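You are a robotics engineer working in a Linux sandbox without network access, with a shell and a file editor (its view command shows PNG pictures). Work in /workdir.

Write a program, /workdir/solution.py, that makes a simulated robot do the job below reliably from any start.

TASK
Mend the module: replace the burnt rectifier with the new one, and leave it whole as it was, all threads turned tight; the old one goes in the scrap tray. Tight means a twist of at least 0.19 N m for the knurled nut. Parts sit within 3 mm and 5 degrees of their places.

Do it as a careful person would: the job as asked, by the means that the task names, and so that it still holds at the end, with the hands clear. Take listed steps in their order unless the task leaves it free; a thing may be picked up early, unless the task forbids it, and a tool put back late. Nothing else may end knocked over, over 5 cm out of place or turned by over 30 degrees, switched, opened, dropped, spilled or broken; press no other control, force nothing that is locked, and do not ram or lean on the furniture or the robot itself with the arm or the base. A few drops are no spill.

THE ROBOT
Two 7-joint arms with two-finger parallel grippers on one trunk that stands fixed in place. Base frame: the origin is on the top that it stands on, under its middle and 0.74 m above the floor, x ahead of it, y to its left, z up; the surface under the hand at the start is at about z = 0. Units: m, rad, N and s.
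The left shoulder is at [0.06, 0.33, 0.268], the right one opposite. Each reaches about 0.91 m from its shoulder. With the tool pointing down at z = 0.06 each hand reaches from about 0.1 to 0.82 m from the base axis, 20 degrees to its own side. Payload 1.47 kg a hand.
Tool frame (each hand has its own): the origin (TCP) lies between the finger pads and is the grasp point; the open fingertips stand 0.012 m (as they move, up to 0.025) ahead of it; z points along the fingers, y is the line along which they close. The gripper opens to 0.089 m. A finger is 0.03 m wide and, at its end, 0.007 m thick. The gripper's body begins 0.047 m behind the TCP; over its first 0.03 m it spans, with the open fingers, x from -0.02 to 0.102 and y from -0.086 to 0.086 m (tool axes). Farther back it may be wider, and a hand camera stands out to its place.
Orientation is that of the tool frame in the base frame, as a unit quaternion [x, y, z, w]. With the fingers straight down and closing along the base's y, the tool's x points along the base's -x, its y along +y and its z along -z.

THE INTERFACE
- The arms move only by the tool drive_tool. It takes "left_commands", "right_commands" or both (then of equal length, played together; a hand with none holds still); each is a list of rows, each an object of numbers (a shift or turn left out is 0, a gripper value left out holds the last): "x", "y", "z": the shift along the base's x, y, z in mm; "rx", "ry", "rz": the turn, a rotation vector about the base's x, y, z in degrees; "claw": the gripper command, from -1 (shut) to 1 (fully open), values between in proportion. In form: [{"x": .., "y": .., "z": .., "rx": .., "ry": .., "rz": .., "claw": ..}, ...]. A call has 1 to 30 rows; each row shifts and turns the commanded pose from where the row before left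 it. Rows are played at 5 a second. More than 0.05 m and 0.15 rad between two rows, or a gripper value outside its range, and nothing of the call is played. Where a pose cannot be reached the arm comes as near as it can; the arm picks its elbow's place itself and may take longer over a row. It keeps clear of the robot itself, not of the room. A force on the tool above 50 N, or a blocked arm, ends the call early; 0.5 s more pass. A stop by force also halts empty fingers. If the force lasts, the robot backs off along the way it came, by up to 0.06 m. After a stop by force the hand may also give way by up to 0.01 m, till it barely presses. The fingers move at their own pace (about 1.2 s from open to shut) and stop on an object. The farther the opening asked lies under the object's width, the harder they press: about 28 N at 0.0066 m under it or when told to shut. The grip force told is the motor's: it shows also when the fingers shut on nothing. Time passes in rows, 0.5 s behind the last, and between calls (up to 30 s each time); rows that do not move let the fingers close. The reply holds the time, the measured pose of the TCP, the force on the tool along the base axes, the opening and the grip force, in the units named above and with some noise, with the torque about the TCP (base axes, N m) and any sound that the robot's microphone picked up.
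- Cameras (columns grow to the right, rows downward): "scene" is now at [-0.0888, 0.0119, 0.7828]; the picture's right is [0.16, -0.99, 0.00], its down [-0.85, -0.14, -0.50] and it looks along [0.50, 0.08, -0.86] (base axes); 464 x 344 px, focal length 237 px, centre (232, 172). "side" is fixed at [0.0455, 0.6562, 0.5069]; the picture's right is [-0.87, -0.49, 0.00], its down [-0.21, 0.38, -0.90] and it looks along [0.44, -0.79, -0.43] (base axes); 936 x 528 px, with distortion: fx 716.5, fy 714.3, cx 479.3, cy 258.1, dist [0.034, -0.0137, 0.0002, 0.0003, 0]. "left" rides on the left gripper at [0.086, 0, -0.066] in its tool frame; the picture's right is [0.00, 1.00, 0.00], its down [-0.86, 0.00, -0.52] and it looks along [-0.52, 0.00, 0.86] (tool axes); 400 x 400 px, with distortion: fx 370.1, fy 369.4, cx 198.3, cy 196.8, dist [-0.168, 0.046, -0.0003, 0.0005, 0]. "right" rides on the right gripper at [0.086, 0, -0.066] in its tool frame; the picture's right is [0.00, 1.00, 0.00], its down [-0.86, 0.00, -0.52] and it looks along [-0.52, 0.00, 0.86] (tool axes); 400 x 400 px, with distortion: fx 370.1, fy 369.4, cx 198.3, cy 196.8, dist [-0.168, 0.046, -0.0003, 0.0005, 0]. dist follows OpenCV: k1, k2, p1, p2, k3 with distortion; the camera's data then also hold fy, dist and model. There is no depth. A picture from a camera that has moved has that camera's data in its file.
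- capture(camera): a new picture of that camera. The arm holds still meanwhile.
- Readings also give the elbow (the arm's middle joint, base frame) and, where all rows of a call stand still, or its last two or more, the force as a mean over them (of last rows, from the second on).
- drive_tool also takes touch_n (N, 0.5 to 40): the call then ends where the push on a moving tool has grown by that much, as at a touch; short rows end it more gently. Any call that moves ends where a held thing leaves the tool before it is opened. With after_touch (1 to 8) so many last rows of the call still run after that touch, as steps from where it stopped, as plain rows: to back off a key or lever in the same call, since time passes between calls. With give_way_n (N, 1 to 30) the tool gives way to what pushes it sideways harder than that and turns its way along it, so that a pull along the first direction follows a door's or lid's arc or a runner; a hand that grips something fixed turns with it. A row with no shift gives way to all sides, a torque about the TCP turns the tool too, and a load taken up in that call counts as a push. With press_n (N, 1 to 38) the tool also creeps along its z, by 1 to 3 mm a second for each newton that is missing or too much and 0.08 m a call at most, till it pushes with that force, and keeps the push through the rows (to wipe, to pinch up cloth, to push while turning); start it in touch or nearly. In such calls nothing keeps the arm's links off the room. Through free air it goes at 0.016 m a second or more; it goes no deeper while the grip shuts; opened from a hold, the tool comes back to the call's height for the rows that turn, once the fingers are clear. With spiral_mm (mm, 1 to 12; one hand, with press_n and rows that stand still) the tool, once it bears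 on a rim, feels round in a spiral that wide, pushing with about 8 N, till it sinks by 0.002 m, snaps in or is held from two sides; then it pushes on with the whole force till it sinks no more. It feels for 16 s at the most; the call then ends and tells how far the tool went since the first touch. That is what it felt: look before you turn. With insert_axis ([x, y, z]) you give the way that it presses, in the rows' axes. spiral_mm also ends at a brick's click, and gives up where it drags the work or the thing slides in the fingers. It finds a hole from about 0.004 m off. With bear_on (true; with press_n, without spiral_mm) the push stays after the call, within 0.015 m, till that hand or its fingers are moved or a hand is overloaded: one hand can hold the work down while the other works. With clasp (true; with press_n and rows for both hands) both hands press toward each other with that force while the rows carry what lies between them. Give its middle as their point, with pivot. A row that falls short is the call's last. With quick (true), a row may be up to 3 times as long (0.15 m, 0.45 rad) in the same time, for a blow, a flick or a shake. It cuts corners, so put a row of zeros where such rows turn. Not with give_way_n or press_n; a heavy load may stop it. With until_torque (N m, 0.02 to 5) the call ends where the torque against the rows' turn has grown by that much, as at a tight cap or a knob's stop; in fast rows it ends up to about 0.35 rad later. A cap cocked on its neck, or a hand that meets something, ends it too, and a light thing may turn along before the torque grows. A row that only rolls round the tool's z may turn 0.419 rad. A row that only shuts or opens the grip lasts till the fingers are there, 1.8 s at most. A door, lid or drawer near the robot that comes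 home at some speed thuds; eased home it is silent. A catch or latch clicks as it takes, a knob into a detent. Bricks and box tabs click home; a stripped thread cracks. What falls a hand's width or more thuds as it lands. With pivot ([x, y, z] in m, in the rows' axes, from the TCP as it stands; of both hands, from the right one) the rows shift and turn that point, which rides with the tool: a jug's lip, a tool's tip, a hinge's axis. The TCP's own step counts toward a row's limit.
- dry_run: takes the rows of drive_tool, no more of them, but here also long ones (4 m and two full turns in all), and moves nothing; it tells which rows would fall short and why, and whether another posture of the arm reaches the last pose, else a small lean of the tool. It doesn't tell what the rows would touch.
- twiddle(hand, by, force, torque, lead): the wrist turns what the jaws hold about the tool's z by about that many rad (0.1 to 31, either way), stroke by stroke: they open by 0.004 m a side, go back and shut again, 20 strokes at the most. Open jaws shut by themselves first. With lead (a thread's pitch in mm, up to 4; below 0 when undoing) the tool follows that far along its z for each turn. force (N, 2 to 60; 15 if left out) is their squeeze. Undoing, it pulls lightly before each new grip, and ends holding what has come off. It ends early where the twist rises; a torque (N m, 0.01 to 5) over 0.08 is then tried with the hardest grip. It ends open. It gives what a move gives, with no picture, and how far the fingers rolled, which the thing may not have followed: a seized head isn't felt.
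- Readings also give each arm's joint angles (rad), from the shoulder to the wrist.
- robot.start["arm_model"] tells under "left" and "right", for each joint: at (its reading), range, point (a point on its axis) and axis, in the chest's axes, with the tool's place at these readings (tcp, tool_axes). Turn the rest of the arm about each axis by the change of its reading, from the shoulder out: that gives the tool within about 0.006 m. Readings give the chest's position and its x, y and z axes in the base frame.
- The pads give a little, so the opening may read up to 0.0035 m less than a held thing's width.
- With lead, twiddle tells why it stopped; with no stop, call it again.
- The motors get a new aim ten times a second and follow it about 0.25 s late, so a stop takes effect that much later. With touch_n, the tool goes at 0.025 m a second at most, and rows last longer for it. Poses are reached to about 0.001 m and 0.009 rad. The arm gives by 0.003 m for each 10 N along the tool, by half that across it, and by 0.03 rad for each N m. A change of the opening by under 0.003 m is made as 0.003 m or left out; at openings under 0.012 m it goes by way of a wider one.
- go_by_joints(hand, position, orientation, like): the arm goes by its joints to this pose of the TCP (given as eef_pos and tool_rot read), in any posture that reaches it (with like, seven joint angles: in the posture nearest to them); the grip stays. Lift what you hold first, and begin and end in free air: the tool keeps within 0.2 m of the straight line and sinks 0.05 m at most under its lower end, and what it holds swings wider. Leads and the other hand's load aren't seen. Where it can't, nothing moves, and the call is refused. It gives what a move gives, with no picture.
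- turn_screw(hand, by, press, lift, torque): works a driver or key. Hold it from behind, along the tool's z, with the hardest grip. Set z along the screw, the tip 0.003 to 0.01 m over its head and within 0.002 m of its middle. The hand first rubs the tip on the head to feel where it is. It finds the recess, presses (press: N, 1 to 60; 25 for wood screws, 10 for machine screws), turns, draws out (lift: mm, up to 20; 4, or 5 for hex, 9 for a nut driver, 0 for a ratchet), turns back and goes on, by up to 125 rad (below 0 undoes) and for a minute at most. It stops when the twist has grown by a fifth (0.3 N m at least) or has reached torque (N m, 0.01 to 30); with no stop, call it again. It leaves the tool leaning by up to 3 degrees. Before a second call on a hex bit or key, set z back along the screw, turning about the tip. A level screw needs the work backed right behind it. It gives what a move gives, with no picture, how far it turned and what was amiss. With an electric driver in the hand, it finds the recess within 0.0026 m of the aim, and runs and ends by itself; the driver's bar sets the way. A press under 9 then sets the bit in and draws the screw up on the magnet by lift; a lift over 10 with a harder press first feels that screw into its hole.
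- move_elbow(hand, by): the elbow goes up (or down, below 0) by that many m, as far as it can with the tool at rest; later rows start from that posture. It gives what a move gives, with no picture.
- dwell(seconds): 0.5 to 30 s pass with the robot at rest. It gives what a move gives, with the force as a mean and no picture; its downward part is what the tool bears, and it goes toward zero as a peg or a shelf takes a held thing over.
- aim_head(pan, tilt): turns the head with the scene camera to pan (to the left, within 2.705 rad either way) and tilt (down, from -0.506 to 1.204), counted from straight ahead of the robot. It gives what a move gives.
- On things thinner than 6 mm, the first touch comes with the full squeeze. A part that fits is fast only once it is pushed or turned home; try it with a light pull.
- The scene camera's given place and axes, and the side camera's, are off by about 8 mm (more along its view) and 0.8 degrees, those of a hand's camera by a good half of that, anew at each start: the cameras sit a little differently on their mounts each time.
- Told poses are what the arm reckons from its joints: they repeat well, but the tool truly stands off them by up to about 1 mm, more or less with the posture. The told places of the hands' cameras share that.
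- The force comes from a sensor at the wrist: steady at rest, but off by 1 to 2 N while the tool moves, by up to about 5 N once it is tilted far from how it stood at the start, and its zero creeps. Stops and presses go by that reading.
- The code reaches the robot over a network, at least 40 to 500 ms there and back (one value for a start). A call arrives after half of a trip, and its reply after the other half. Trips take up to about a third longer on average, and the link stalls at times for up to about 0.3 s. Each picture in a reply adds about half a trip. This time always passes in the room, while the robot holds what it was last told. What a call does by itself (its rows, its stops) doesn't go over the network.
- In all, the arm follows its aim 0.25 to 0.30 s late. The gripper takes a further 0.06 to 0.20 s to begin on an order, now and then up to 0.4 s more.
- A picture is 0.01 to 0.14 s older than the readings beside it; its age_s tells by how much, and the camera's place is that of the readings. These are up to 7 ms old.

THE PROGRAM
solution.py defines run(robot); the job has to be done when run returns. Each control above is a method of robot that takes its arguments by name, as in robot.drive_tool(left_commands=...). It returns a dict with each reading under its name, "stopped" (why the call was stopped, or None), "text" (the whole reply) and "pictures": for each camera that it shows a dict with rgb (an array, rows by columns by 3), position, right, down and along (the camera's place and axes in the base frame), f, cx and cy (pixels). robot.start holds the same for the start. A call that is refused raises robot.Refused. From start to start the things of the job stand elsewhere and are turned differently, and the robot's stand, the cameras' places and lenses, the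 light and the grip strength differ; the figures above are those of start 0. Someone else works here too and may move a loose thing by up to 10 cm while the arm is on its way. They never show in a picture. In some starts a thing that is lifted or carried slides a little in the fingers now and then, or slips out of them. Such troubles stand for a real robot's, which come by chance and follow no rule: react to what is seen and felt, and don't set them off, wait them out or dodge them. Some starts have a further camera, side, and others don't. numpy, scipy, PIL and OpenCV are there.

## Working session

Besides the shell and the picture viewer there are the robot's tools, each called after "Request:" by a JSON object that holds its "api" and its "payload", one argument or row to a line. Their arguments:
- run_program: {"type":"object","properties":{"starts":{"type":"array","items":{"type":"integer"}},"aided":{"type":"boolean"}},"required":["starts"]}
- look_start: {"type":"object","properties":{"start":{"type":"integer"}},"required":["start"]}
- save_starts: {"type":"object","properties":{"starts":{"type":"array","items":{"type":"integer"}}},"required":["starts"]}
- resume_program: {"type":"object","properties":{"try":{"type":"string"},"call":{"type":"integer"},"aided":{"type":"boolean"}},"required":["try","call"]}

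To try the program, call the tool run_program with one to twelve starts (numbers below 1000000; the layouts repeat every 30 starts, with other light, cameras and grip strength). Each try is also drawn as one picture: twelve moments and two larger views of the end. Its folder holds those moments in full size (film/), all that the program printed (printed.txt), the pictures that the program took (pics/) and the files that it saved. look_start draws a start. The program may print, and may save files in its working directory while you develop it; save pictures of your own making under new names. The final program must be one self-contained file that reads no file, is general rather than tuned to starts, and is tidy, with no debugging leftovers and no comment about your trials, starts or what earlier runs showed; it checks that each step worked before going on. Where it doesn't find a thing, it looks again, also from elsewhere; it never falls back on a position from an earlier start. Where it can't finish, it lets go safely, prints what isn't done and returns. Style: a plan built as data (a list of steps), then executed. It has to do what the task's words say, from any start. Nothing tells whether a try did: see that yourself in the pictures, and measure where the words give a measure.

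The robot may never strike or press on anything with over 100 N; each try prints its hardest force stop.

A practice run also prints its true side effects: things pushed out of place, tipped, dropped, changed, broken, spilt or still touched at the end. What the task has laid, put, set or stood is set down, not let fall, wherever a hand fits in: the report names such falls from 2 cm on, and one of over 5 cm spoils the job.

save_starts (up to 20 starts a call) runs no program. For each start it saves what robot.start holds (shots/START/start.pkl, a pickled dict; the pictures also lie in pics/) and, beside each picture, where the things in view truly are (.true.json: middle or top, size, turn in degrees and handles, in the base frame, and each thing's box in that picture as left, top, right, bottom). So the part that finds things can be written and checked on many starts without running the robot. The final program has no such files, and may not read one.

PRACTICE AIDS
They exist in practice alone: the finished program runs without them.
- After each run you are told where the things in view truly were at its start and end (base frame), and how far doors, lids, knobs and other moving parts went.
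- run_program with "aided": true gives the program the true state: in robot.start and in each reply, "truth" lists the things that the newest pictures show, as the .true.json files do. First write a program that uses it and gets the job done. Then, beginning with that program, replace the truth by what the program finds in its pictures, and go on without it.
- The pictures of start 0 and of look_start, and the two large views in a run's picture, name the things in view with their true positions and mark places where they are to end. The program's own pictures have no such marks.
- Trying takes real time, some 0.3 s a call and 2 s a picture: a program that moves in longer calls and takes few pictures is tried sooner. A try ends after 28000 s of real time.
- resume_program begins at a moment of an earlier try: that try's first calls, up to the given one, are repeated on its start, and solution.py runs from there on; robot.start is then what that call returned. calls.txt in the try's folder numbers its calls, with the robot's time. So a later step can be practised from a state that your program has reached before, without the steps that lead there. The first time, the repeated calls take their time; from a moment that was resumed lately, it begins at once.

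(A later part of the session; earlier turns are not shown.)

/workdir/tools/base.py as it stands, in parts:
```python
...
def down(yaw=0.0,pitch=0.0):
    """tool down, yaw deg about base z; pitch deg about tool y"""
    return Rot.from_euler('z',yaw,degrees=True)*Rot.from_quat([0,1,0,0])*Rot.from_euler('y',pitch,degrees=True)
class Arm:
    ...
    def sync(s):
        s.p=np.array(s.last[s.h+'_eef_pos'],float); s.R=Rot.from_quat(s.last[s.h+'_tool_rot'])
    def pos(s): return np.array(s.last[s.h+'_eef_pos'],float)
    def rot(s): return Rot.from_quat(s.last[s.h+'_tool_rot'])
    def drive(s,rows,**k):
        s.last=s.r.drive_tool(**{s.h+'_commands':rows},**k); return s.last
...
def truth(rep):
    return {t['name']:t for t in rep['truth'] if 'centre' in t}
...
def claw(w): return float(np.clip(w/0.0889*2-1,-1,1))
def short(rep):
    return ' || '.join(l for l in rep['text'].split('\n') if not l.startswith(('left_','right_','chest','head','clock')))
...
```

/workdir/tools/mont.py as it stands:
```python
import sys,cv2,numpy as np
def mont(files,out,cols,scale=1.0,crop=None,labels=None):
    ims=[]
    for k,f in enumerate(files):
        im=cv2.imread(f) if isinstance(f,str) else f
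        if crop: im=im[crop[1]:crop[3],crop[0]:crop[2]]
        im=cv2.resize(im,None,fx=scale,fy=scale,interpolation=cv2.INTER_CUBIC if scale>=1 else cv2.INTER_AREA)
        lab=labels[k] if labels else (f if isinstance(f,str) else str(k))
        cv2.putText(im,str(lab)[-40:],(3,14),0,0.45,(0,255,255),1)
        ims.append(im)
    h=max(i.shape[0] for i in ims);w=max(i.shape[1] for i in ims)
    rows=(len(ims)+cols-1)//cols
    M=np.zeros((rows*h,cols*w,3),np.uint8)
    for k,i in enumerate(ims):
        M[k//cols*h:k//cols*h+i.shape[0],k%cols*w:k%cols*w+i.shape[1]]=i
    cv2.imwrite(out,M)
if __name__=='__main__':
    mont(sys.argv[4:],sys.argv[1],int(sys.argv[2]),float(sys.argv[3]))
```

View /workdir/view/a.png

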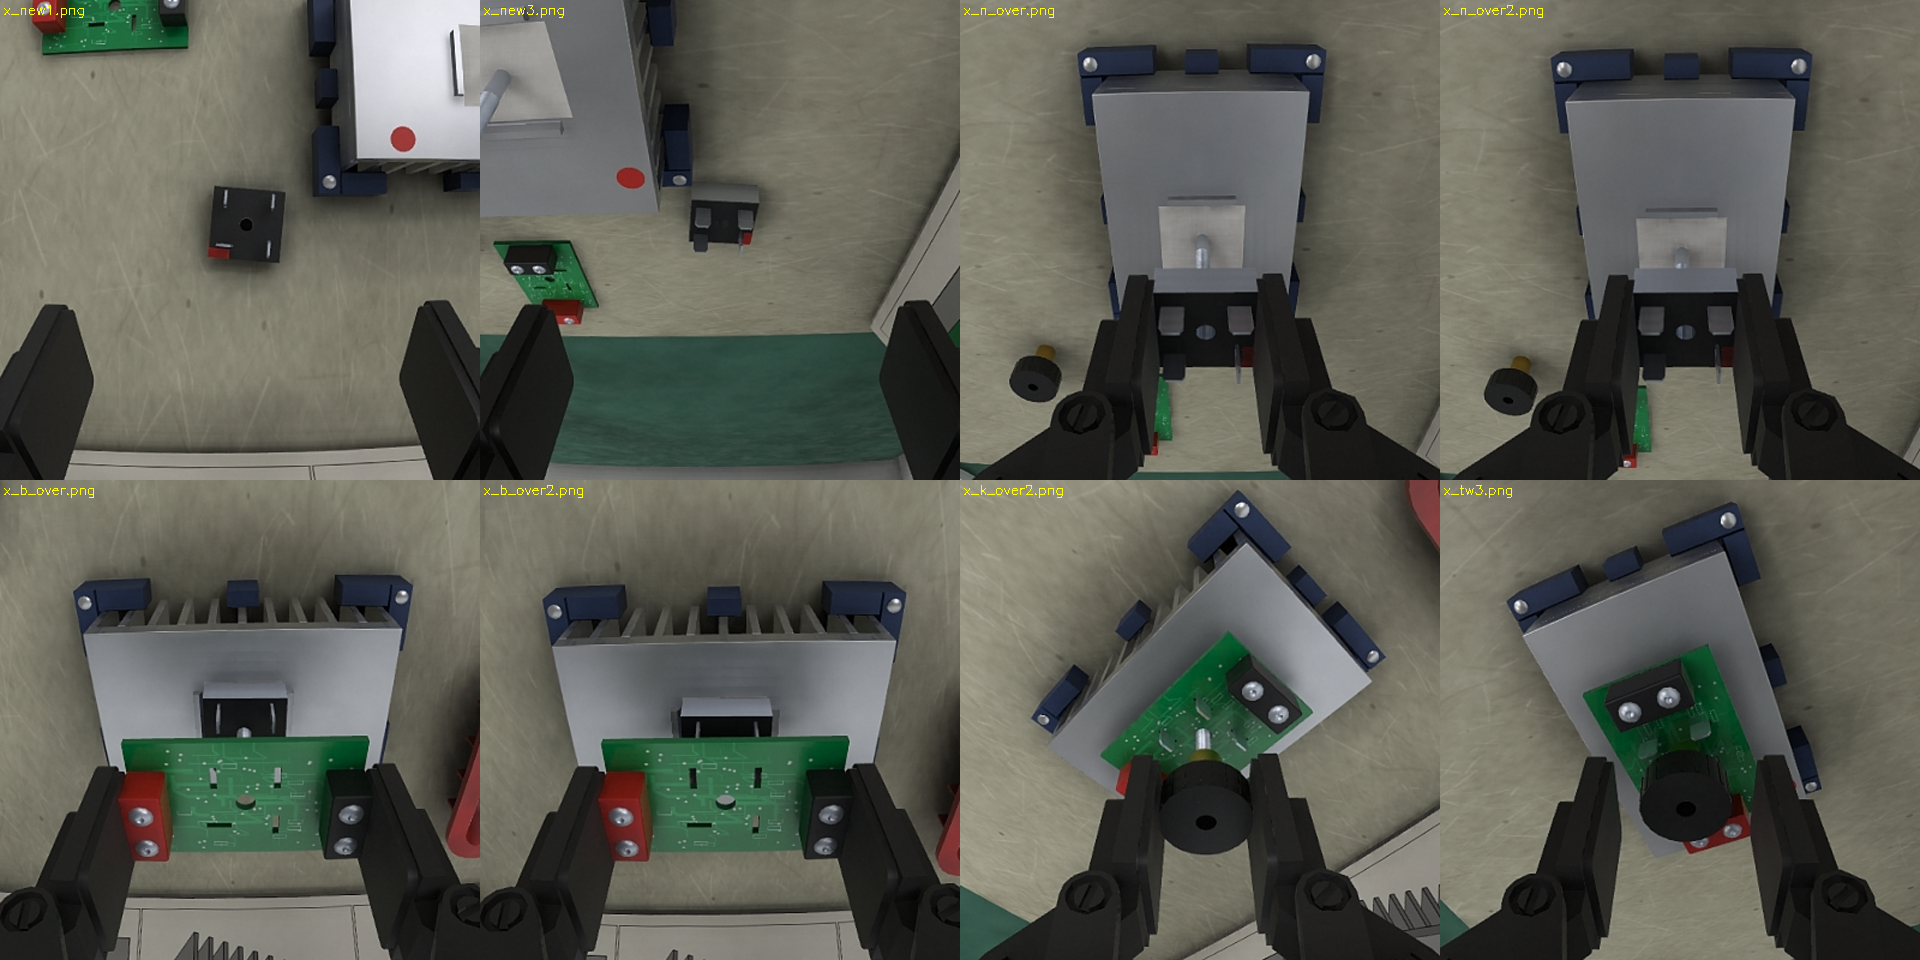

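```bash
cd /workdir; cat > tools/aided.py <<'E'
def run(robot):
    T=truth(robot.start)
    a=Arm(robot,'right'); b=Arm(robot,'left')
    b.go([0.25,0.42,0.3])
    hs=T['heat sink']; mx,my=hs['centre'][:2]; myaw=hs['yaw']
    Rm=Rot.from_euler('z',myaw,degrees=True)
    def W(x,y): return np.array([mx,my,0])+Rm.apply([x,y,0])
    seen={k:v for k,v in T.items()}
    k=[0]
    def look(tag,cam='right',names=()):
        c=robot.capture(camera=cam); TT=truth(c)
        for n,t in TT.items():
            o=seen.get(n)
            if n in names or (o and (np.linalg.norm(np.subtract(o['centre'],t['centre']))>0.004 or abs(o['tilt']-t['tilt'])>3)):
                rel=a.rot().inv().apply(np.array(t['centre'])-a.pos())*1000
                print(f"  {tag} t{a.last['clock']} {n} {t['centre']} y{t['yaw']} t{t['tilt']} rel{np.round(rel)} w{a.last['right_gripper_width']}")
            seen[n]=t
    yaw=[0.0]
    def go(p,y=None,**kw):
        if y is not None:
            az=np.degrees(np.arctan2(p[1]+0.33,p[0]-0.06)); y=az-180+(y-az)%360-180
            while abs(y-yaw[0])>120:
                yaw[0]+=np.sign(y-yaw[0])*100; a.go(None,down(yaw[0]))
            yaw[0]=y
        a.go(p,down(yaw[0]),**kw)
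        if 'touch_n' not in kw: a.drive([{}]*2)
        for l in a.last['text'].split('\n'):
            if 'sound' in l or 'heard' in l: print('   ',l)
    def at(p,z): return [p[0],p[1],z]
    def held(name,tag):
        look(tag,names=[name])
        if a.last['right_gripper_width']<0.01:
            print('LOST',name,tag); robot.dwell(seconds=1); go(at(a.p,0.2),claw=1); look('after','scene',[name]); look('after',names=[name]); raise StopIteration
    def pick(name,y,w,dz):
        c=seen[name]['centre']; go(at(a.p,0.14)); go(at(c,0.14),y,claw=claw(w)); look('pre'); c=seen[name]['centre']
        go(at(c,0.14)); go(at(c,c[2]+dz+0.03)); look('pre2'); c=seen[name]['centre']; go(at(c,c[2]+dz+0.03)); go(at(c,c[2]+dz),touch_n=6); a.go(claw=-1); held(name,'grip')
        go(at(c,c[2]+dz+0.03),step=0.006); go(at(c,0.14)); held(name,'lift')
    def put(name,p,y,z,w):
        go(at(p,0.14),y); held(name,'carry'); go(at(p,z+0.012)); go(at(p,z-0.01),touch_n=3,step=0.002); a.go(claw=claw(w)); go(at(p,0.14)); look('put',names=[name])
    def fit(name,y,z0,z1,w):
        go([mx,my,0.14],y); held(name,'carry'); go([mx,my,z0+0.004]); go([mx,my,z1-0.003],touch_n=3,step=0.002); print('   touch',a.pos()[2],'want',z1)
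        for i in range(2):
            if a.pos()[2]>z1+0.0015 and name!='knurled nut':
                a.drive([{}]*5,press_n=8,spiral_mm=2); a.sync(); print('   spiral',a.pos(),a.last['right_force'],short(a.last).split('||',1)[-1][:250])
        look('fit',names=[name])
        if w: a.go(claw=claw(w)); go([mx,my,0.14]); look('left',names=[name])
    try:
        go([mx,my,0.15],myaw+45,claw=claw(0.04)); go([mx,my,0.1055],touch_n=5)
        for i in range(3):
            a.last=robot.twiddle(hand='right',by=-31,force=30,lead=-0.8); a.sync(); print('tw',a.last['clock'],short(a.last))
            if a.last['stopped']: break
        yaw[0]=np.degrees(np.arctan2(*(-a.rot().as_matrix()[[1,0],0])))
        held('knurled nut','off'); go(at(a.p,0.14),step=0.01); held('knurled nut','lift')
        n=Rm.inv().apply(np.array(seen['new rectifier']['centre'])-W(0,0))
        spots=sorted([(0.09,-0.09),(0,-0.1),(-0.09,-0.09),(0.15,0)],key=lambda s:-np.hypot(s[0]-n[0],s[1]-n[1]))[:2]
        put('knurled nut',W(*spots[0]),myaw,0.053,0.042)
        pick('link board',myaw+90,0.08,0.017); put('link board',W(*spots[1]),myaw-90,0.039,0.08)
        seen.setdefault('burnt rectifier',dict(centre=[mx,my,0.063],tilt=0))
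        pick('burnt rectifier',myaw,0.042,0.018); put('burnt rectifier',seen['scrap tray']['centre'],myaw,0.046,0.042)
        look('scene','scene')
        t=seen['new rectifier']; pick('new rectifier',t['yaw'],0.04,0.017); fit('new rectifier',myaw,0.107,0.0805,0.04)
        look('scene','scene')
        pick('link board',seen['link board']['yaw']-90,0.08,0.017); fit('link board',myaw-90,0.103,0.088,0.08)
        look('scene','scene')
        pick('knurled nut',myaw,0.04,0.025); fit('knurled nut',myaw+45,0.118,0.105,None)
        for i in range(3):
            a.last=robot.twiddle(hand='right',by=31,force=20,lead=0.8,torque=0.3); a.sync(); print('tw',a.last['clock'],a.pos()[2],short(a.last))
            if a.last['stopped']: break
        a.go(a.p+[0,0,0.05])
    except StopIteration: pass
E
cat tools/base.py tools/aided.py > solution.py
```

```text
(no output)
```

Request:
{"api": "run_program", "payload": {
  "starts": [5,6,8,10,11,16],
  "aided": true
}}

```text
start 5: the program ran to its end; ended at 560 s after 181 calls; force stops 0; side effects: none; picture: runs/008_start5/film.png
truly, at the start (base frame, m): new rectifier middle [0.402, -0.116, 0.026], turned 153.0 degrees; link board middle [0.313, -0.02, 0.071], turned -90.0 degrees; knurled nut middle [0.313, -0.02, 0.08], turned -90.0 degrees; burnt rectifier middle [0.313, -0.02, 0.063], turned -90.0 degrees; scrap tray top [0.353, 0.145, 0.019], turned -90.0 degrees; leaflet middle [0.564, -0.02, 0.148], turned -90.0 degrees; scrap tray middle [0.353, 0.145, 0.029], turned -90.0 degrees; heat sink middle [0.313, -0.02, 0.047], turned -90.0 degrees; rework pallet middle [0.393, -0.02, 0.016], turned -90.0 degrees
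truly, at the end (base frame, m): new rectifier middle [0.313, -0.02, 0.063], turned -90.0 degrees; link board middle [0.313, -0.021, 0.071], turned -90.0 degrees; knurled nut middle [0.313, -0.02, 0.08], turned 42.0 degrees; burnt rectifier middle [0.353, 0.145, 0.03], turned -90.0 degrees; scrap tray top [0.353, 0.145, 0.019], turned -90.0 degrees; heat sink middle [0.313, -0.02, 0.047], turned -89.0 degrees; rework pallet middle [0.393, -0.02, 0.016], turned -90.0 degrees; scrap tray middle [0.353, 0.145, 0.029], turned -90.0 degrees; leaflet middle [0.564, -0.02, 0.148], turned -90.0 degrees; blue plug middle [0.282, 0.685, 0.007], turned -90.0 degrees; yellow plug middle [0.282, 0.755, 0.007], turned -90.0 degrees
 1.   1. 110.] w0.0416
  grip t292.0 new rectifier [0.401, -0.117, 0.026] y153.0 t0 rel[-1.  0. 17.] w0.0284
  lift t296.9 new rectifier [0.401, -0.117, 0.123] y153.0 t0 rel[-1.  1. 17.] w0.0284
  carry t301.7 new rectifier [0.314, -0.022, 0.123] y-90.0 t0 rel[-1.  0. 17.] w0.0284
STOP stopped in row 5 (right hand): the force on the tool changed by as much as was asked; the commanded pose now lies on the row's line, as far along as the tool got
   touch 0.1059 want 0.0805
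   spiral [ 0.3135 -0.0199  0.0806] [-0.7, -0.1, 0.2]  the right tool went since the first touch: [0.0002, 0.0003, -0.0252] || stopped in row 5 (right hand): it sank and bears again, or is held from two sides; the commanded pose is now the measured one
  fit t308.7 new rectifier [0.313, -0.021, 0.064] y-90.0 t0 rel[-1. -0. 17.] w0.0284
  left t312.1 new rectifier [0.314, -0.021, 0.064] y-90.0 t0 rel[-2.  1. 76.] w0.0396
  grip t328.5 link board [0.212, -0.019, 0.022] y90.0 t0 rel[ 0.  0. 17.] w0.066
  lift t333.6 link board [0.212, -0.02, 0.124] y90.0 t0 rel[ 0.  0. 16.] w0.066
  carry t340.7 link board [0.314, -0.019, 0.123] y-90.0 t0 rel[ 0. -0. 17.] w0.066
STOP stopped in row 7 (right hand): the force on the tool changed by as much as was asked; the commanded pose now lies on the row's line, as far along as the tool got
   touch 0.0979 want 0.088
   spiral [ 0.3129 -0.0211  0.0881] [-0.1, 0.6, 0.5]  the right tool went since the first touch: [-0.0005, -0.0016, -0.0099] || stopped in row 5 (right hand): it sank and bears again, or is held from two sides; the commanded pose is now the measured one
  fit t349.3 link board [0.313, -0.021, 0.071] y-90.0 t0 rel[ 0. -0. 17.] w0.066
  left t352.8 link board [0.313, -0.021, 0.071] y-90.0 t0 rel[ 0.  2. 69.] w0.08
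  grip t368.5 knurled nut [0.222, 0.069, 0.029] y-136.0 t0 rel[-0.  1. 25.] w0.026
  lift t373.4 knurled nut [0.222, 0.069, 0.115] y-136.0 t0 rel[-1.  1. 24.] w0.026
  carry t376.4 knurled nut [0.313, -0.02, 0.115] y-91.0 t0 rel[-1. -0. 25.] w0.026
STOP stopped in row 5 (right hand): the force on the tool changed by as much as was asked; the commanded pose now lies on the row's line, as far along as the tool got
   touch 0.1165 want 0.105
  fit t380.1 knurled nut [0.314, -0.02, 0.092] y-91.0 t0 rel[-1.  0. 24.] w0.026
tw 445.2 0.1151 fingers rolled: 19.897 || strokes: 7
tw 505.9 0.1131 fingers rolled: 15.708 || strokes: 6
tw 559.2 0.112 fingers rolled: 6.807 || strokes: 6 || stopped: the twist at the wrist rose to the torque asked for

start 6: the program ran to its end; ended at 548 s after 182 calls; force stops 0; side effects: none; picture: runs/008_start6/film.png
truly, at the start (base frame, m): new rectifier middle [0.322, -0.11, 0.026], turned -80.0 degrees; link board middle [0.363, 0.03, 0.071], turned -90.0 degrees; knurled nut middle [0.363, 0.03, 0.08], turned -90.0 degrees; burnt rectifier middle [0.363, 0.03, 0.063], turned -90.0 degrees; scrap tray top [0.403, 0.195, 0.019], turned -90.0 degrees; scrap tray middle [0.403, 0.195, 0.029], turned -90.0 degrees; leaflet middle [0.614, 0.03, 0.148], turned -90.0 degrees; heat sink middle [0.363, 0.03, 0.047], turned -90.0 degrees; rework pallet middle [0.443, 0.03, 0.016], turned -90.0 degrees
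truly, at the end (base frame, m): new rectifier middle [0.363, 0.03, 0.063], turned -90.0 degrees; link board middle [0.363, 0.029, 0.071], turned -89.0 degrees; knurled nut middle [0.363, 0.03, 0.08], turned -134.0 degrees; burnt rectifier middle [0.402, 0.195, 0.03], turned -90.0 degrees; scrap tray top [0.403, 0.195, 0.019], turned -90.0 degrees; heat sink middle [0.363, 0.03, 0.047], turned -89.0 degrees; rework pallet middle [0.443, 0.03, 0.016], turned -90.0 degrees; scrap tray middle [0.403, 0.195, 0.029], turned -90.0 degrees; leaflet middle [0.614, 0.03, 0.148], turned -90.0 degrees; blue plug middle [0.332, 0.735, 0.007], turned -90.0 degrees
d; the commanded pose now lies on the row's line, as far along as the tool got
  put t277.1 burnt rectifier [0.402, 0.195, 0.03] y-90.0 t0 rel[  1.  -1. 110.] w0.0416
  grip t291.7 new rectifier [0.322, -0.11, 0.026] y-79.0 t0 rel[ 0. -1. 17.] w0.0289
  lift t296.5 new rectifier [0.322, -0.11, 0.123] y-80.0 t0 rel[ 1.  0. 17.] w0.0289
  carry t300.6 new rectifier [0.363, 0.03, 0.123] y-90.0 t0 rel[ 1. -0. 17.] w0.0289
STOP stopped in row 5 (right hand): the force on the tool changed by as much as was asked; the commanded pose now lies on the row's line, as far along as the tool got
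   touch 0.1058 want 0.0805
   spiral [0.364  0.0295 0.0804] [0.1, 2.9, 8.1]  the right tool went since the first touch: [0.0004, -0.0004, -0.0002]
  fit t322.7 new rectifier [0.364, 0.03, 0.064] y-90.0 t0 rel[ 0. -0. 16.] w0.0283
  left t326.5 new rectifier [0.364, 0.03, 0.064] y-90.0 t0 rel[ 3.  2. 72.] w0.0395
  grip t342.3 link board [0.263, 0.028, 0.022] y90.0 t0 rel[ 1.  0. 13.] w0.0659
  lift t347.3 link board [0.263, 0.027, 0.124] y90.0 t0 rel[ 1. -0. 13.] w0.0659
  carry t354.3 link board [0.363, 0.028, 0.123] y-90.0 t0 rel[ 0. -1. 13.] w0.0659
STOP stopped in row 5 (right hand): the force on the tool changed by as much as was asked; the commanded pose now lies on the row's line, as far along as the tool got
   touch 0.0994 want 0.088
   spiral [0.3637 0.0289 0.0844] [0.2, 0.8, 0.7]  the right tool went since the first touch: [-0.0003, 0.0005, -0.015] || stopped in row 5 (right hand): it sank and bears again, or is held from two sides; the commanded pose is now the measured one
  fit t361.6 link board [0.364, 0.029, 0.071] y-90.0 t0 rel[ 0. -0. 13.] w0.0659
  left t365.0 link board [0.364, 0.029, 0.071] y-90.0 t0 rel[ 1.  1. 69.] w0.08
  grip t380.3 knurled nut [0.272, 0.12, 0.029] y-146.0 t0 rel[-1.  0. 25.] w0.0253
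  lift t385.1 knurled nut [0.271, 0.12, 0.115] y-146.0 t0 rel[-1. -1. 25.] w0.0253
  carry t388.0 knurled nut [0.363, 0.03, 0.115] y-105.0 t0 rel[-0.  0. 25.] w0.0253
STOP stopped in row 9 (right hand): the force on the tool changed by as much as was asked; the commanded pose now lies on the row's line, as far along as the tool got
   touch 0.1097 want 0.105
  fit t392.3 knurled nut [0.363, 0.03, 0.085] y-105.0 t0 rel[-0.  0. 25.] w0.0249
tw 460.5 0.1074 fingers rolled: 20.595 || strokes: 7
tw 523.4 0.1059 fingers rolled: 15.708 || strokes: 6
tw 546.7 0.1063 fingers rolled: 1.484 || strokes: 3 || stopped: the twist at the wrist rose to the torque asked for

start 8: the program ran to its end; ended at 273 s after 78 calls; force stops 0; side effects: none; picture: runs/008_start8/film.png
truly, at the start (base frame, m): new rectifier middle [0.181, -0.135, 0.026], turned -125.0 degrees; link board middle [0.263, 0.03, 0.071], turned -90.0 degrees; knurled nut middle [0.263, 0.03, 0.08], turned -90.0 degrees; burnt rectifier middle [0.263, 0.03, 0.063], turned -90.0 degrees; scrap tray top [0.303, 0.195, 0.019], turned -90.0 degrees; leaflet middle [0.514, 0.03, 0.148], turned -90.0 degrees; scrap tray middle [0.303, 0.195, 0.029], turned -90.0 degrees; heat sink middle [0.263, 0.03, 0.047], turned -90.0 degrees; rework pallet middle [0.343, 0.03, 0.016], turned -90.0 degrees
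truly, at the end (base frame, m): new rectifier middle [0.181, -0.135, 0.026], turned -125.0 degrees; link board middle [0.162, 0.029, 0.022], turned 90.0 degrees; knurled nut middle [0.174, 0.119, 0.029], turned -136.0 degrees; burnt rectifier middle [0.263, 0.029, 0.064], turned -89.0 degrees; scrap tray top [0.303, 0.195, 0.019], turned -90.0 degrees; heat sink middle [0.262, 0.03, 0.047], turned -90.0 degrees; rework pallet middle [0.343, 0.03, 0.016], turned -90.0 degrees; scrap tray middle [0.303, 0.195, 0.029], turned -90.0 degrees; leaflet middle [0.514, 0.03, 0.148], turned -90.0 degrees; blue plug middle [0.232, 0.735, 0.007], turned -90.0 degrees
tw 70.8 fingers rolled: -13.963 || strokes: 5
tw 133.7 fingers rolled: -12.566 || strokes: 5
tw 194.1 fingers rolled: -12.566 || strokes: 5 || stopped: it has come off its thread and is still held
  off t194.1 knurled nut [0.262, 0.03, 0.09] y-13.0 t1 rel[ 1.  0. 27.] w0.026
  lift t196.6 knurled nut [0.262, 0.029, 0.113] y-13.0 t1 rel[ 0. -0. 27.] w0.026
  carry t202.8 knurled nut [0.173, 0.119, 0.113] y-137.0 t1 rel[-1.  0. 27.] w0.026
STOP stopped in row 8 (right hand): the force on the tool changed by as much as was asked; the commanded pose now lies on the row's line, as far along as the tool got
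  put t210.9 knurled nut [0.174, 0.119, 0.029] y-136.0 t0 rel[ -1.   2. 111.] w0.042
  grip t227.0 link board [0.263, 0.03, 0.071] y-90.0 t0 rel[-1. -0. 17.] w0.066
  lift t231.9 link board [0.263, 0.03, 0.123] y-90.0 t0 rel[-1. -0. 17.] w0.066
  carry t239.0 link board [0.162, 0.029, 0.123] y90.0 t0 rel[-1.  1. 17.] w0.066
STOP stopped in row 9 (right hand): the force on the tool changed by as much as was asked; the commanded pose now lies on the row's line, as far along as the tool got
  put t247.6 link board [0.162, 0.029, 0.022] y90.0 t0 rel[ -1.   0. 118.] w0.08
  grip t263.5 burnt rectifier [0.262, 0.03, 0.064] y-90.0 t0 rel[ 1. -0. 18.] w0.0284
STOP stopped in row 5 (right hand): the held thing left the tool; the commanded pose is now the measured one
  lift t268.3 burnt rectifier [0.263, 0.029, 0.064] y-89.0 t0 rel[-1. -0. 76.] w0.0
LOST burnt rectifier lift
  after t272.2 burnt rectifier [0.263, 0.029, 0.064] y-89.0 t0 rel[ -1.   0. 136.] w0.0888
  after t272.2 burnt rectifier [0.263, 0.029, 0.064] y-89.0 t0 rel[ -1.   0. 136.] w0.0888

start 10: the program ran to its end; ended at 590 s after 184 calls; force stops 0; side effects: none; picture: runs/008_start10/film.png
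truly, at the start (base frame, m): new rectifier middle [0.308, -0.182, 0.026], turned 99.0 degrees; link board middle [0.263, -0.02, 0.071], turned -90.0 degrees; knurled nut middle [0.263, -0.02, 0.08], turned -90.0 degrees; burnt rectifier middle [0.263, -0.02, 0.063], turned -90.0 degrees; scrap tray top [0.303, 0.145, 0.019], turned -90.0 degrees; leaflet middle [0.514, -0.02, 0.148], turned -90.0 degrees; scrap tray middle [0.303, 0.145, 0.029], turned -90.0 degrees; rework pallet middle [0.343, -0.02, 0.016], turned -90.0 degrees; heat sink middle [0.263, -0.02, 0.047], turned -90.0 degrees
truly, at the end (base frame, m): new rectifier middle [0.263, -0.02, 0.063], turned -92.0 degrees; link board middle [0.262, -0.02, 0.071], turned -95.0 degrees; knurled nut middle [0.263, -0.02, 0.08], turned -135.0 degrees; burnt rectifier middle [0.304, 0.145, 0.03], turned -90.0 degrees; scrap tray top [0.303, 0.145, 0.019], turned -90.0 degrees; heat sink middle [0.263, -0.02, 0.047], turned -89.0 degrees; rework pallet middle [0.343, -0.02, 0.016], turned -90.0 degrees; scrap tray middle [0.303, 0.145, 0.029], turned -90.0 degrees; leaflet middle [0.514, -0.02, 0.148], turned -90.0 degrees; blue plug middle [0.232, 0.685, 0.007], turned -90.0 degrees; test meter middle [0.463, 0.72, 0.07], turned -90.0 degrees; yellow plug middle [0.232, 0.755, 0.007], turned -90.0 degrees
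ew rectifier [0.309, -0.181, 0.123] y99.0 t0 rel[-1. -1. 17.] w0.0284
  carry t318.3 new rectifier [0.264, -0.02, 0.123] y-90.0 t0 rel[-0.  1. 17.] w0.0284
STOP stopped in row 5 (right hand): the force on the tool changed by as much as was asked; the commanded pose now lies on the row's line, as far along as the tool got
   touch 0.1059 want 0.0805
   spiral [ 0.2628 -0.0202  0.0807] [-0.1, -0.3, 1.7]  the right tool went since the first touch: [-0.0005, -0.0006, -0.0253] || stopped in row 5 (right hand): it sank and bears again, or is held from two sides; the commanded pose is now the measured one
  fit t326.3 new rectifier [0.263, -0.02, 0.064] y-90.0 t0 rel[ 0.  0. 17.] w0.0284
  left t330.2 new rectifier [0.263, -0.02, 0.064] y-90.0 t0 rel[-0.  0. 76.] w0.0396
  grip t348.2 link board [0.163, -0.02, 0.022] y90.0 t0 rel[ 1.  0. 17.] w0.066
  lift t353.8 link board [0.163, -0.02, 0.123] y90.0 t0 rel[ 0.  0. 17.] w0.066
  carry t361.4 link board [0.265, -0.019, 0.123] y-90.0 t0 rel[ 2. -0. 17.] w0.066
STOP stopped in row 5 (right hand): the force on the tool changed by as much as was asked; the commanded pose now lies on the row's line, as far along as the tool got
   touch 0.1032 want 0.088
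   spiral [ 0.2605 -0.0212  0.0983] [0.0, 0.1, 1.5]  the right tool went since the first touch: [-0.0038, -0.0027, -0.005] || stopped in row 5 (right hand): it sank and bears again, or is held from two sides; the commanded pose is now the measured one
   spiral [ 0.2604 -0.021   0.0883] [3.6, -3.4, 9.3]  the right tool went since the first touch: [-0.0006, 0.0001, -0.0001]
  fit t390.1 link board [0.262, -0.021, 0.071] y-91.0 t0 rel[ 1.  0. 17.] w0.066
  left t394.4 link board [0.262, -0.021, 0.071] y-91.0 t0 rel[ 2.  0. 65.] w0.0801
  grip t411.9 knurled nut [0.172, 0.071, 0.029] y-136.0 t1 rel[ 0.  1. 20.] w0.0255
  lift t417.5 knurled nut [0.173, 0.071, 0.115] y-136.0 t1 rel[ 0.  1. 21.] w0.0255
  carry t420.9 knurled nut [0.262, -0.02, 0.115] y-91.0 t1 rel[-1.  1. 21.] w0.0255
STOP stopped in row 9 (right hand): the force on the tool changed by as much as was asked; the commanded pose now lies on the row's line, as far along as the tool got
   touch 0.1054 want 0.105
  fit t425.7 knurled nut [0.263, -0.02, 0.085] y-91.0 t0 rel[-1.  1. 20.] w0.0255
tw 492.4 0.103 fingers rolled: 19.897 || strokes: 7
tw 560.1 0.1031 fingers rolled: 15.708 || strokes: 6
tw 589.0 0.103 fingers rolled: 3.054 || strokes: 3 || stopped: the twist at the wrist rose to the torque asked for

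start 11: the program ran to its end; ended at 442 s after 182 calls; force stops 0; side effects: none; picture: runs/008_start11/film.png
truly, at the start (base frame, m): new rectifier middle [0.4, -0.173, 0.026], turned 82.0 degrees; link board middle [0.313, -0.02, 0.071], turned -90.0 degrees; knurled nut middle [0.313, -0.02, 0.08], turned -90.0 degrees; burnt rectifier middle [0.313, -0.02, 0.063], turned -90.0 degrees; scrap tray top [0.353, 0.145, 0.019], turned -90.0 degrees; leaflet middle [0.564, -0.02, 0.148], turned -90.0 degrees; scrap tray middle [0.353, 0.145, 0.029], turned -90.0 degrees; heat sink middle [0.313, -0.02, 0.047], turned -90.0 degrees; rework pallet middle [0.393, -0.02, 0.016], turned -90.0 degrees
truly, at the end (base frame, m): new rectifier middle [0.313, -0.02, 0.064], turned -88.0 degrees; link board middle [0.312, -0.02, 0.071], turned -88.0 degrees; knurled nut middle [0.31, -0.005, 0.08], turned -120.0 degrees; burnt rectifier middle [0.352, 0.145, 0.03], turned -89.0 degrees; scrap tray top [0.353, 0.145, 0.019], turned -90.0 degrees; heat sink middle [0.313, -0.02, 0.047], turned -90.0 degrees; rework pallet middle [0.393, -0.02, 0.016], turned -90.0 degrees; scrap tray middle [0.353, 0.145, 0.029], turned -90.0 degrees; leaflet middle [0.564, -0.02, 0.148], turned -90.0 degrees; yellow plug middle [0.282, 0.755, 0.007], turned -90.0 degrees
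07.3 new rectifier [0.4, -0.173, 0.123] y82.0 t0 rel[-1. -0. 17.] w0.0283
  carry t314.9 new rectifier [0.313, -0.022, 0.123] y-90.0 t0 rel[-1. -0. 17.] w0.0283
STOP stopped in row 5 (right hand): the force on the tool changed by as much as was asked; the commanded pose now lies on the row's line, as far along as the tool got
   touch 0.1063 want 0.0805
   spiral [ 0.3127 -0.0194  0.0803] [-0.6, -0.2, 1.1]  the right tool went since the first touch: [-0.0005, 0.0013, -0.0258] || stopped in row 5 (right hand): it sank and bears again, or is held from two sides; the commanded pose is now the measured one
  fit t322.2 new rectifier [0.313, -0.02, 0.064] y-90.0 t0 rel[-1.  0. 16.] w0.0283
  left t326.0 new rectifier [0.313, -0.02, 0.064] y-90.0 t0 rel[ 0. -0. 76.] w0.0396
  grip t343.0 link board [0.213, -0.02, 0.022] y90.0 t0 rel[ 1.  0. 17.] w0.066
  lift t348.6 link board [0.213, -0.02, 0.123] y90.0 t0 rel[ 1. -0. 17.] w0.066
  carry t355.9 link board [0.315, -0.02, 0.123] y-90.0 t0 rel[ 1.  0. 17.] w0.066
STOP stopped in row 5 (right hand): the force on the tool changed by as much as was asked; the commanded pose now lies on the row's line, as far along as the tool got
   touch 0.1033 want 0.088
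   spiral [ 0.3107 -0.0197  0.0981] [-0.7, -0.3, 1.4]  the right tool went since the first touch: [-0.0037, -0.0003, -0.0052] || stopped in row 5 (right hand): it sank and bears again, or is held from two sides; the commanded pose is now the measured one
   spiral [ 0.3121 -0.0211  0.0882] [-0.6, -0.1, 1.2]  the right tool went since the first touch: [0.0009, -0.0015, -0.0096] || stopped in row 5 (right hand): it sank and bears again, or is held from two sides; the commanded pose is now the measured one
  fit t368.8 link board [0.313, -0.021, 0.071] y-90.0 t0 rel[ 1. -0. 17.] w0.066
  left t372.5 link board [0.313, -0.021, 0.071] y-90.0 t0 rel[-0.  1. 69.] w0.08
  grip t388.9 knurled nut [0.225, 0.072, 0.029] y-136.0 t0 rel[-1.  1. 25.] w0.026
  lift t394.2 knurled nut [0.224, 0.072, 0.114] y-136.0 t0 rel[-1.  0. 25.] w0.026
  carry t397.4 knurled nut [0.314, -0.019, 0.115] y-91.0 t1 rel[-1.  0. 25.] w0.026
STOP stopped in row 5 (right hand): the force on the tool changed by as much as was asked; the commanded pose now lies on the row's line, as far along as the tool got
   touch 0.1183 want 0.105
  fit t401.2 knurled nut [0.314, -0.019, 0.093] y-91.0 t1 rel[-1. -0. 25.] w0.026
tw 440.7 0.1183 fingers rolled: 7.33 || strokes: 3 || stopped: the grip shut on nothing

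start 16: the program ran to its end; ended at 434 s after 181 calls; force stops 0; side effects: none; picture: runs/008_start16/film.png
truly, at the start (base frame, m): new rectifier middle [0.225, -0.134, 0.026], turned -64.0 degrees; link board middle [0.263, 0.03, 0.071], turned -90.0 degrees; knurled nut middle [0.263, 0.03, 0.08], turned -90.0 degrees; burnt rectifier middle [0.263, 0.03, 0.063], turned -90.0 degrees; scrap tray top [0.303, 0.195, 0.019], turned -90.0 degrees; leaflet middle [0.514, 0.03, 0.148], turned -90.0 degrees; scrap tray middle [0.303, 0.195, 0.029], turned -90.0 degrees; rework pallet middle [0.343, 0.03, 0.016], turned -90.0 degrees; heat sink middle [0.263, 0.03, 0.047], turned -90.0 degrees
truly, at the end (base frame, m): new rectifier middle [0.263, 0.03, 0.064], turned -90.0 degrees; link board middle [0.263, 0.029, 0.071], turned -88.0 degrees; knurled nut middle [0.339, -0.004, 0.025], turned -37.0 degrees; burnt rectifier middle [0.302, 0.195, 0.03], turned -90.0 degrees; scrap tray top [0.303, 0.195, 0.019], turned -90.0 degrees; heat sink middle [0.263, 0.03, 0.047], turned -90.0 degrees; rework pallet middle [0.343, 0.03, 0.016], turned -90.0 degrees; scrap tray middle [0.303, 0.195, 0.029], turned -90.0 degrees; leaflet middle [0.514, 0.03, 0.148], turned -90.0 degrees; blue plug middle [0.232, 0.735, 0.007], turned -90.0 degrees
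sked; the commanded pose now lies on the row's line, as far along as the tool got
  put t275.4 burnt rectifier [0.302, 0.195, 0.03] y-90.0 t0 rel[  1.  -0. 110.] w0.0415
  grip t290.8 new rectifier [0.224, -0.134, 0.026] y-64.0 t0 rel[ 1.  0. 17.] w0.0285
  lift t295.7 new rectifier [0.224, -0.134, 0.123] y-64.0 t0 rel[ 1.  0. 17.] w0.0285
  carry t298.5 new rectifier [0.262, 0.03, 0.123] y-90.0 t0 rel[ 1. -1. 17.] w0.0285
STOP stopped in row 4 (right hand): the force on the tool changed by as much as was asked; the commanded pose now lies on the row's line, as far along as the tool got
   touch 0.1062 want 0.0805
   spiral [0.2628 0.0289 0.0793] [1.0, 1.5, 6.9]  the right tool went since the first touch: [-0.0001, -0.0006, -0.0015]
  fit t320.5 new rectifier [0.262, 0.029, 0.064] y-89.0 t0 rel[ 0. -1. 15.] w0.0285
  left t324.3 new rectifier [0.262, 0.029, 0.064] y-89.0 t0 rel[ 1.  2. 73.] w0.0397
  grip t340.3 link board [0.161, 0.028, 0.022] y89.0 t0 rel[-1.  0. 14.] w0.066
  lift t345.4 link board [0.161, 0.027, 0.123] y89.0 t0 rel[-2. -0. 13.] w0.066
  carry t352.4 link board [0.259, 0.028, 0.123] y-91.0 t0 rel[-2. -0. 14.] w0.066
STOP stopped in row 4 (right hand): the force on the tool changed by as much as was asked; the commanded pose now lies on the row's line, as far along as the tool got
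   touch 0.0999 want 0.088
   spiral [0.2645 0.0294 0.0945] [0.1, -0.4, 0.3]  the right tool went since the first touch: [0.0027, -0.0001, -0.0054] || stopped in row 5 (right hand): it sank and bears again, or is held from two sides; the commanded pose is now the measured one
   spiral [0.2642 0.0287 0.0848] [2.4, 0.4, 8.0]  the right tool went since the first touch: [-0.0003, -0.0011, 0.0001]
  fit t379.8 link board [0.262, 0.029, 0.071] y-91.0 t0 rel[-2. -0. 14.] w0.066
  left t383.6 link board [0.262, 0.029, 0.071] y-91.0 t0 rel[ 2. -1. 66.] w0.08
  grip t398.9 knurled nut [0.17, 0.12, 0.029] y-137.0 t1 rel[ 2. -0. 21.] w0.026
  lift t403.7 knurled nut [0.17, 0.12, 0.115] y-137.0 t1 rel[ 1. -0. 22.] w0.026
  carry t406.7 knurled nut [0.259, 0.03, 0.115] y-92.0 t1 rel[ 2.  0. 22.] w0.026
STOP stopped in row 5 (right hand): the force on the tool changed by as much as was asked; the commanded pose now lies on the row's line, as far along as the tool got
   touch 0.1142 want 0.105
  fit t410.3 knurled nut [0.259, 0.03, 0.093] y-92.0 t1 rel[ 2. -0. 21.] w0.0257
tw 432.5 0.1117 heard: thud || fingers rolled: 3.84 || strokes: 2 || stopped: the grip shut on nothing
```

```bash
cd /workdir; for s in 5 6 10 11 16; do echo == $s; grep -v "STOP\|spiral\|touch" runs/008_start$s/printed.txt | head -17 | cut -c1-110 | sed 's/rectifier/r/; s/knurled //; s/link //' | awk '{printf "%s;", $0} END{print ""}' | tr -s ' '; done; grep -n "drive_tool" runs/008_start8/calls.txt | tail -14 | tr '\n' ' '
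```

```text
== 5
tw 71.7 fingers rolled: -13.788 || strokes: 5;tw 134.1 fingers rolled: -12.566 || strokes: 5;tw 193.3 fingers rolled: -12.566 || strokes: 5 || stopped: it has come off its thread and is still held; off t193.3 nut [0.313, -0.02, 0.091] y-21.0 t1 rel[-1. -0. 25.] w0.026; lift t195.7 nut [0.312, -0.021, 0.115] y-22.0 t1 rel[-0. -0. 25.] w0.026; carry t200.6 nut [0.223, 0.069, 0.115] y-136.0 t1 rel[-0. -0. 25.] w0.026; put t208.8 nut [0.222, 0.069, 0.029] y-136.0 t0 rel[ -0. -0. 111.] w0.042; grip t224.6 board [0.313, -0.02, 0.071] y-90.0 t1 rel[-1. -0. 17.] w0.066; lift t229.3 board [0.313, -0.02, 0.123] y-90.0 t1 rel[-1. 0. 17.] w0.066; carry t236.5 board [0.212, -0.021, 0.123] y90.0 t0 rel[-0. 0. 17.] w0.066; put t244.8 board [0.212, -0.02, 0.022] y90.0 t0 rel[ -1. 0. 118.] w0.08; grip t260.0 burnt r [0.312, -0.02, 0.064] y-90.0 t0 rel[ 0. 0. 17.] w0.0284; lift t264.9 burnt r [0.312, -0.021, 0.121] y-90.0 t0 rel[-1. 0. 18.] w0.0284; carry t267.7 burnt r [0.353, 0.144, 0.121] y-90.0 t0 rel[-1. 0. 18.] w0.0284; put t275.9 burnt r [0.353, 0.145, 0.03] y-90.0 t0 rel[ 1. 1. 110.] w0.0416; grip t292.0 new r [0.401, -0.117, 0.026] y153.0 t0 rel[-1. 0. 17.] w0.0284; lift t296.9 new r [0.401, -0.117, 0.123] y153.0 t0 rel[-1. 1. 17.] w0.0284;
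== 6
tw 70.8 fingers rolled: -13.614 || strokes: 5;tw 135.1 fingers rolled: -12.741 || strokes: 5;tw 195.4 fingers rolled: -13.265 || strokes: 5 || stopped: it has come off its thread and is still held; off t195.4 nut [0.364, 0.03, 0.09] y19.0 t1 rel[ 0. -0. 26.] w0.026; lift t197.8 nut [0.364, 0.03, 0.114] y19.0 t1 rel[-0. 0. 26.] w0.026; carry t204.2 nut [0.273, 0.12, 0.114] y-146.0 t1 rel[ 0. 0. 26.] w0.0256; put t211.9 nut [0.272, 0.12, 0.029] y-146.0 t0 rel[ 0. -1. 111.] w0.0424; grip t227.5 board [0.363, 0.03, 0.071] y-90.0 t0 rel[-0. -0. 17.] w0.0659; lift t232.1 board [0.363, 0.03, 0.122] y-90.0 t0 rel[-0. 0. 17.] w0.0659; carry t239.1 board [0.262, 0.03, 0.117] y90.0 t0 rel[-1. 0. 22.] w0.0659; put t246.6 board [0.263, 0.03, 0.022] y90.0 t0 rel[ 1. -0. 118.] w0.08; grip t261.8 burnt r [0.362, 0.03, 0.064] y-90.0 t0 rel[ 0. -0. 17.] w0.0283; lift t266.4 burnt r [0.362, 0.029, 0.122] y-90.0 t0 rel[-0. 0. 18.] w0.0283; carry t269.3 burnt r [0.402, 0.194, 0.122] y-90.0 t0 rel[-1. -0. 18.] w0.0283; put t277.1 burnt r [0.402, 0.195, 0.03] y-90.0 t0 rel[ 1. -1. 110.] w0.0416; grip t291.7 new r [0.322, -0.11, 0.026] y-79.0 t0 rel[ 0. -1. 17.] w0.0289; lift t296.5 new r [0.322, -0.11, 0.123] y-80.0 t0 rel[ 1. 0. 17.] w0.0289;
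== 10
tw 71.8 fingers rolled: -13.963 || strokes: 5;tw 134.6 fingers rolled: -12.392 || strokes: 5;tw 194.8 fingers rolled: -12.566 || strokes: 5 || stopped: it has come off its thread and is still held; off t194.8 nut [0.262, -0.021, 0.09] y-21.0 t1 rel[-0. 0. 26.] w0.026; lift t197.6 nut [0.263, -0.021, 0.114] y-21.0 t1 rel[-1. -0. 26.] w0.026; carry t202.7 nut [0.174, 0.071, 0.115] y-137.0 t1 rel[ 0. 1. 25.] w0.026; put t211.7 nut [0.174, 0.071, 0.029] y-136.0 t0 rel[ 1. 2. 111.] w0.042; grip t229.2 board [0.263, -0.021, 0.071] y-90.0 t0 rel[-1. 0. 17.] w0.066; lift t234.5 board [0.263, -0.021, 0.123] y-90.0 t0 rel[-1. 1. 17.] w0.066; carry t242.0 board [0.164, -0.02, 0.123] y90.0 t0 rel[ 1. -0. 17.] w0.066; put t250.9 board [0.163, -0.02, 0.022] y90.0 t0 rel[ 0. -1. 118.] w0.0801; grip t268.0 burnt r [0.263, -0.021, 0.064] y-90.0 t0 rel[ 0. 1. 18.] w0.0284; lift t273.2 burnt r [0.264, -0.021, 0.121] y-90.0 t0 rel[ 1. 1. 19.] w0.0284; carry t276.6 burnt r [0.303, 0.145, 0.121] y-90.0 t0 rel[ 1. 0. 19.] w0.0284; put t285.2 burnt r [0.304, 0.145, 0.03] y-90.0 t0 rel[ -0. 1. 110.] w0.0416; grip t305.4 new r [0.308, -0.182, 0.026] y99.0 t0 rel[-0. -0. 17.] w0.0284; lift t311.0 new r [0.309, -0.181, 0.123] y99.0 t0 rel[-1. -1. 17.] w0.0284;
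== 11
tw 71.5 fingers rolled: -13.788 || strokes: 5;tw 133.8 fingers rolled: -12.566 || strokes: 5;tw 194.2 fingers rolled: -12.566 || strokes: 5 || stopped: it has come off its thread and is still held; off t194.2 nut [0.313, -0.021, 0.09] y-21.0 t1 rel[-0. -0. 26.] w0.026; lift t196.8 nut [0.313, -0.02, 0.113] y-21.0 t1 rel[ 0. 0. 27.] w0.026; carry t201.9 nut [0.223, 0.071, 0.113] y-136.0 t0 rel[ 1. 0. 27.] w0.026; put t211.9 nut [0.224, 0.072, 0.029] y-136.0 t0 rel[ 2. 1. 110.] w0.042; grip t228.7 board [0.313, -0.02, 0.071] y-90.0 t1 rel[-0. 0. 17.] w0.066; lift t233.7 board [0.313, -0.02, 0.123] y-90.0 t1 rel[-0. 0. 17.] w0.066; carry t241.0 board [0.212, -0.02, 0.122] y90.0 t1 rel[-0. -1. 17.] w0.066; put t249.6 board [0.213, -0.02, 0.022] y90.0 t0 rel[ 1. -0. 118.] w0.08; grip t265.8 burnt r [0.312, -0.02, 0.064] y-89.0 t0 rel[-0. 0. 18.] w0.0288; lift t270.9 burnt r [0.312, -0.021, 0.122] y-89.0 t0 rel[-1. 0. 18.] w0.0288; carry t273.9 burnt r [0.353, 0.144, 0.121] y-89.0 t0 rel[-0. 0. 19.] w0.0288; put t282.3 burnt r [0.352, 0.145, 0.03] y-89.0 t0 rel[ 1. -0. 110.] w0.0415; grip t302.1 new r [0.4, -0.173, 0.026] y82.0 t0 rel[-1. -1. 17.] w0.0283; lift t307.3 new r [0.4, -0.173, 0.123] y82.0 t0 rel[-1. -0. 17.] w0.0283;
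== 16
tw 71.8 fingers rolled: -13.963 || strokes: 5;tw 133.7 fingers rolled: -12.566 || strokes: 5;tw 193.3 fingers rolled: -12.566 || strokes: 5 || stopped: it has come off its thread and is still held; off t193.3 nut [0.262, 0.03, 0.09] y-12.0 t1 rel[-0. 1. 25.] w0.026; lift t195.7 nut [0.262, 0.029, 0.114] y-12.0 t1 rel[ 0. 1. 26.] w0.026; carry t201.6 nut [0.172, 0.119, 0.115] y-137.0 t1 rel[-1. -1. 25.] w0.026; put t209.5 nut [0.173, 0.12, 0.029] y-137.0 t0 rel[ 0. 0. 111.] w0.0418; grip t225.0 board [0.263, 0.03, 0.071] y-90.0 t0 rel[-1. 0. 17.] w0.066; lift t229.7 board [0.263, 0.03, 0.124] y-90.0 t0 rel[-0. 0. 16.] w0.066; carry t236.7 board [0.162, 0.03, 0.124] y90.0 t0 rel[-1. -0. 16.] w0.066; put t245.0 board [0.162, 0.03, 0.022] y90.0 t0 rel[ -0. 0. 118.] w0.08; grip t260.1 burnt r [0.262, 0.03, 0.064] y-89.0 t0 rel[ 1. -0. 18.] w0.0285; lift t264.8 burnt r [0.261, 0.03, 0.121] y-89.0 t0 rel[ 1. -1. 19.] w0.0285; carry t267.6 burnt r [0.302, 0.195, 0.121] y-89.0 t0 rel[ 1. -0. 19.] w0.0285; put t275.4 burnt r [0.302, 0.195, 0.03] y-90.0 t0 rel[ 1. -0. 110.] w0.0415; grip t290.8 new r [0.224, -0.134, 0.026] y-64.0 t0 rel[ 1. 0. 17.] w0.0285; lift t295.7 new r [0.224, -0.134, 0.123] y-64.0 t0 rel[ 1. 0. 17.] w0.0285;
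59:59 255.0 s drive_tool 60:60 256.1 s drive_tool 61:61 257.0 s drive_tool 62:62 258.1 s drive_tool 64:64 259.1 s drive_tool 65:65 260.2 s drive_tool 66:66 262.0 s drive_tool 67:67 263.5 s drive_tool 69:69 265.3 s drive_tool 70:70 266.4 s drive_tool 71:71 267.2 s drive_tool 72:72 268.3 s drive_tool 75:75 271.1 s drive_tool 76:76 272.2 s drive_tool 
```

```bash
cd /workdir; mkdir -p src; cat > tools/meas.py <<'E'
import sys,pickle,cv2,numpy as np
sys.path.insert(0,'tools')
from mont import mont
def crop(f,box,s,out=None):
    im=cv2.imread(f)[box[1]:box[3],box[0]:box[2]]
    im=(255*(im/255.)**0.7).astype(np.uint8)
    im=cv2.resize(im,None,fx=s,fy=s,interpolation=cv2.INTER_CUBIC)
    for x in range((box[0]//20+1)*20,box[2],20):
        X=int((x-box[0]+.5)*s); cv2.line(im,(X,0),(X,8),(0,0,255),1); cv2.putText(im,str(x),(X-10,20),0,0.35,(0,0,255),1)
    for y in range((box[1]//20+1)*20,box[3],20):
        Y=int((y-box[1]+.5)*s); cv2.line(im,(0,Y),(8,Y),(0,0,255),1); cv2.putText(im,str(y),(10,Y+4),0,0.35,(0,0,255),1)
    return im
if __name__=='__main__':
    ims=[crop('runs/007_start0/x_new1.png',(150,130,270,250),5),crop('runs/007_start0/x_new0.png',(140,130,260,250),5),crop('runs/007_start0/x_n_over.png',(140,205,260,325),5),
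    crop('runs/006_start0/x_burnt1.png',(145,125,265,245),5),crop('runs/006_start0/x_bare0.png',(145,130,265,250),5),crop('runs/006_start0/x_nut_up.png',(145,210,265,330),5)]
    mont(ims,'view/a.png',3,1,labels=['']*6)
E
python3 tools/meas.py
```

```text
(no output)
```

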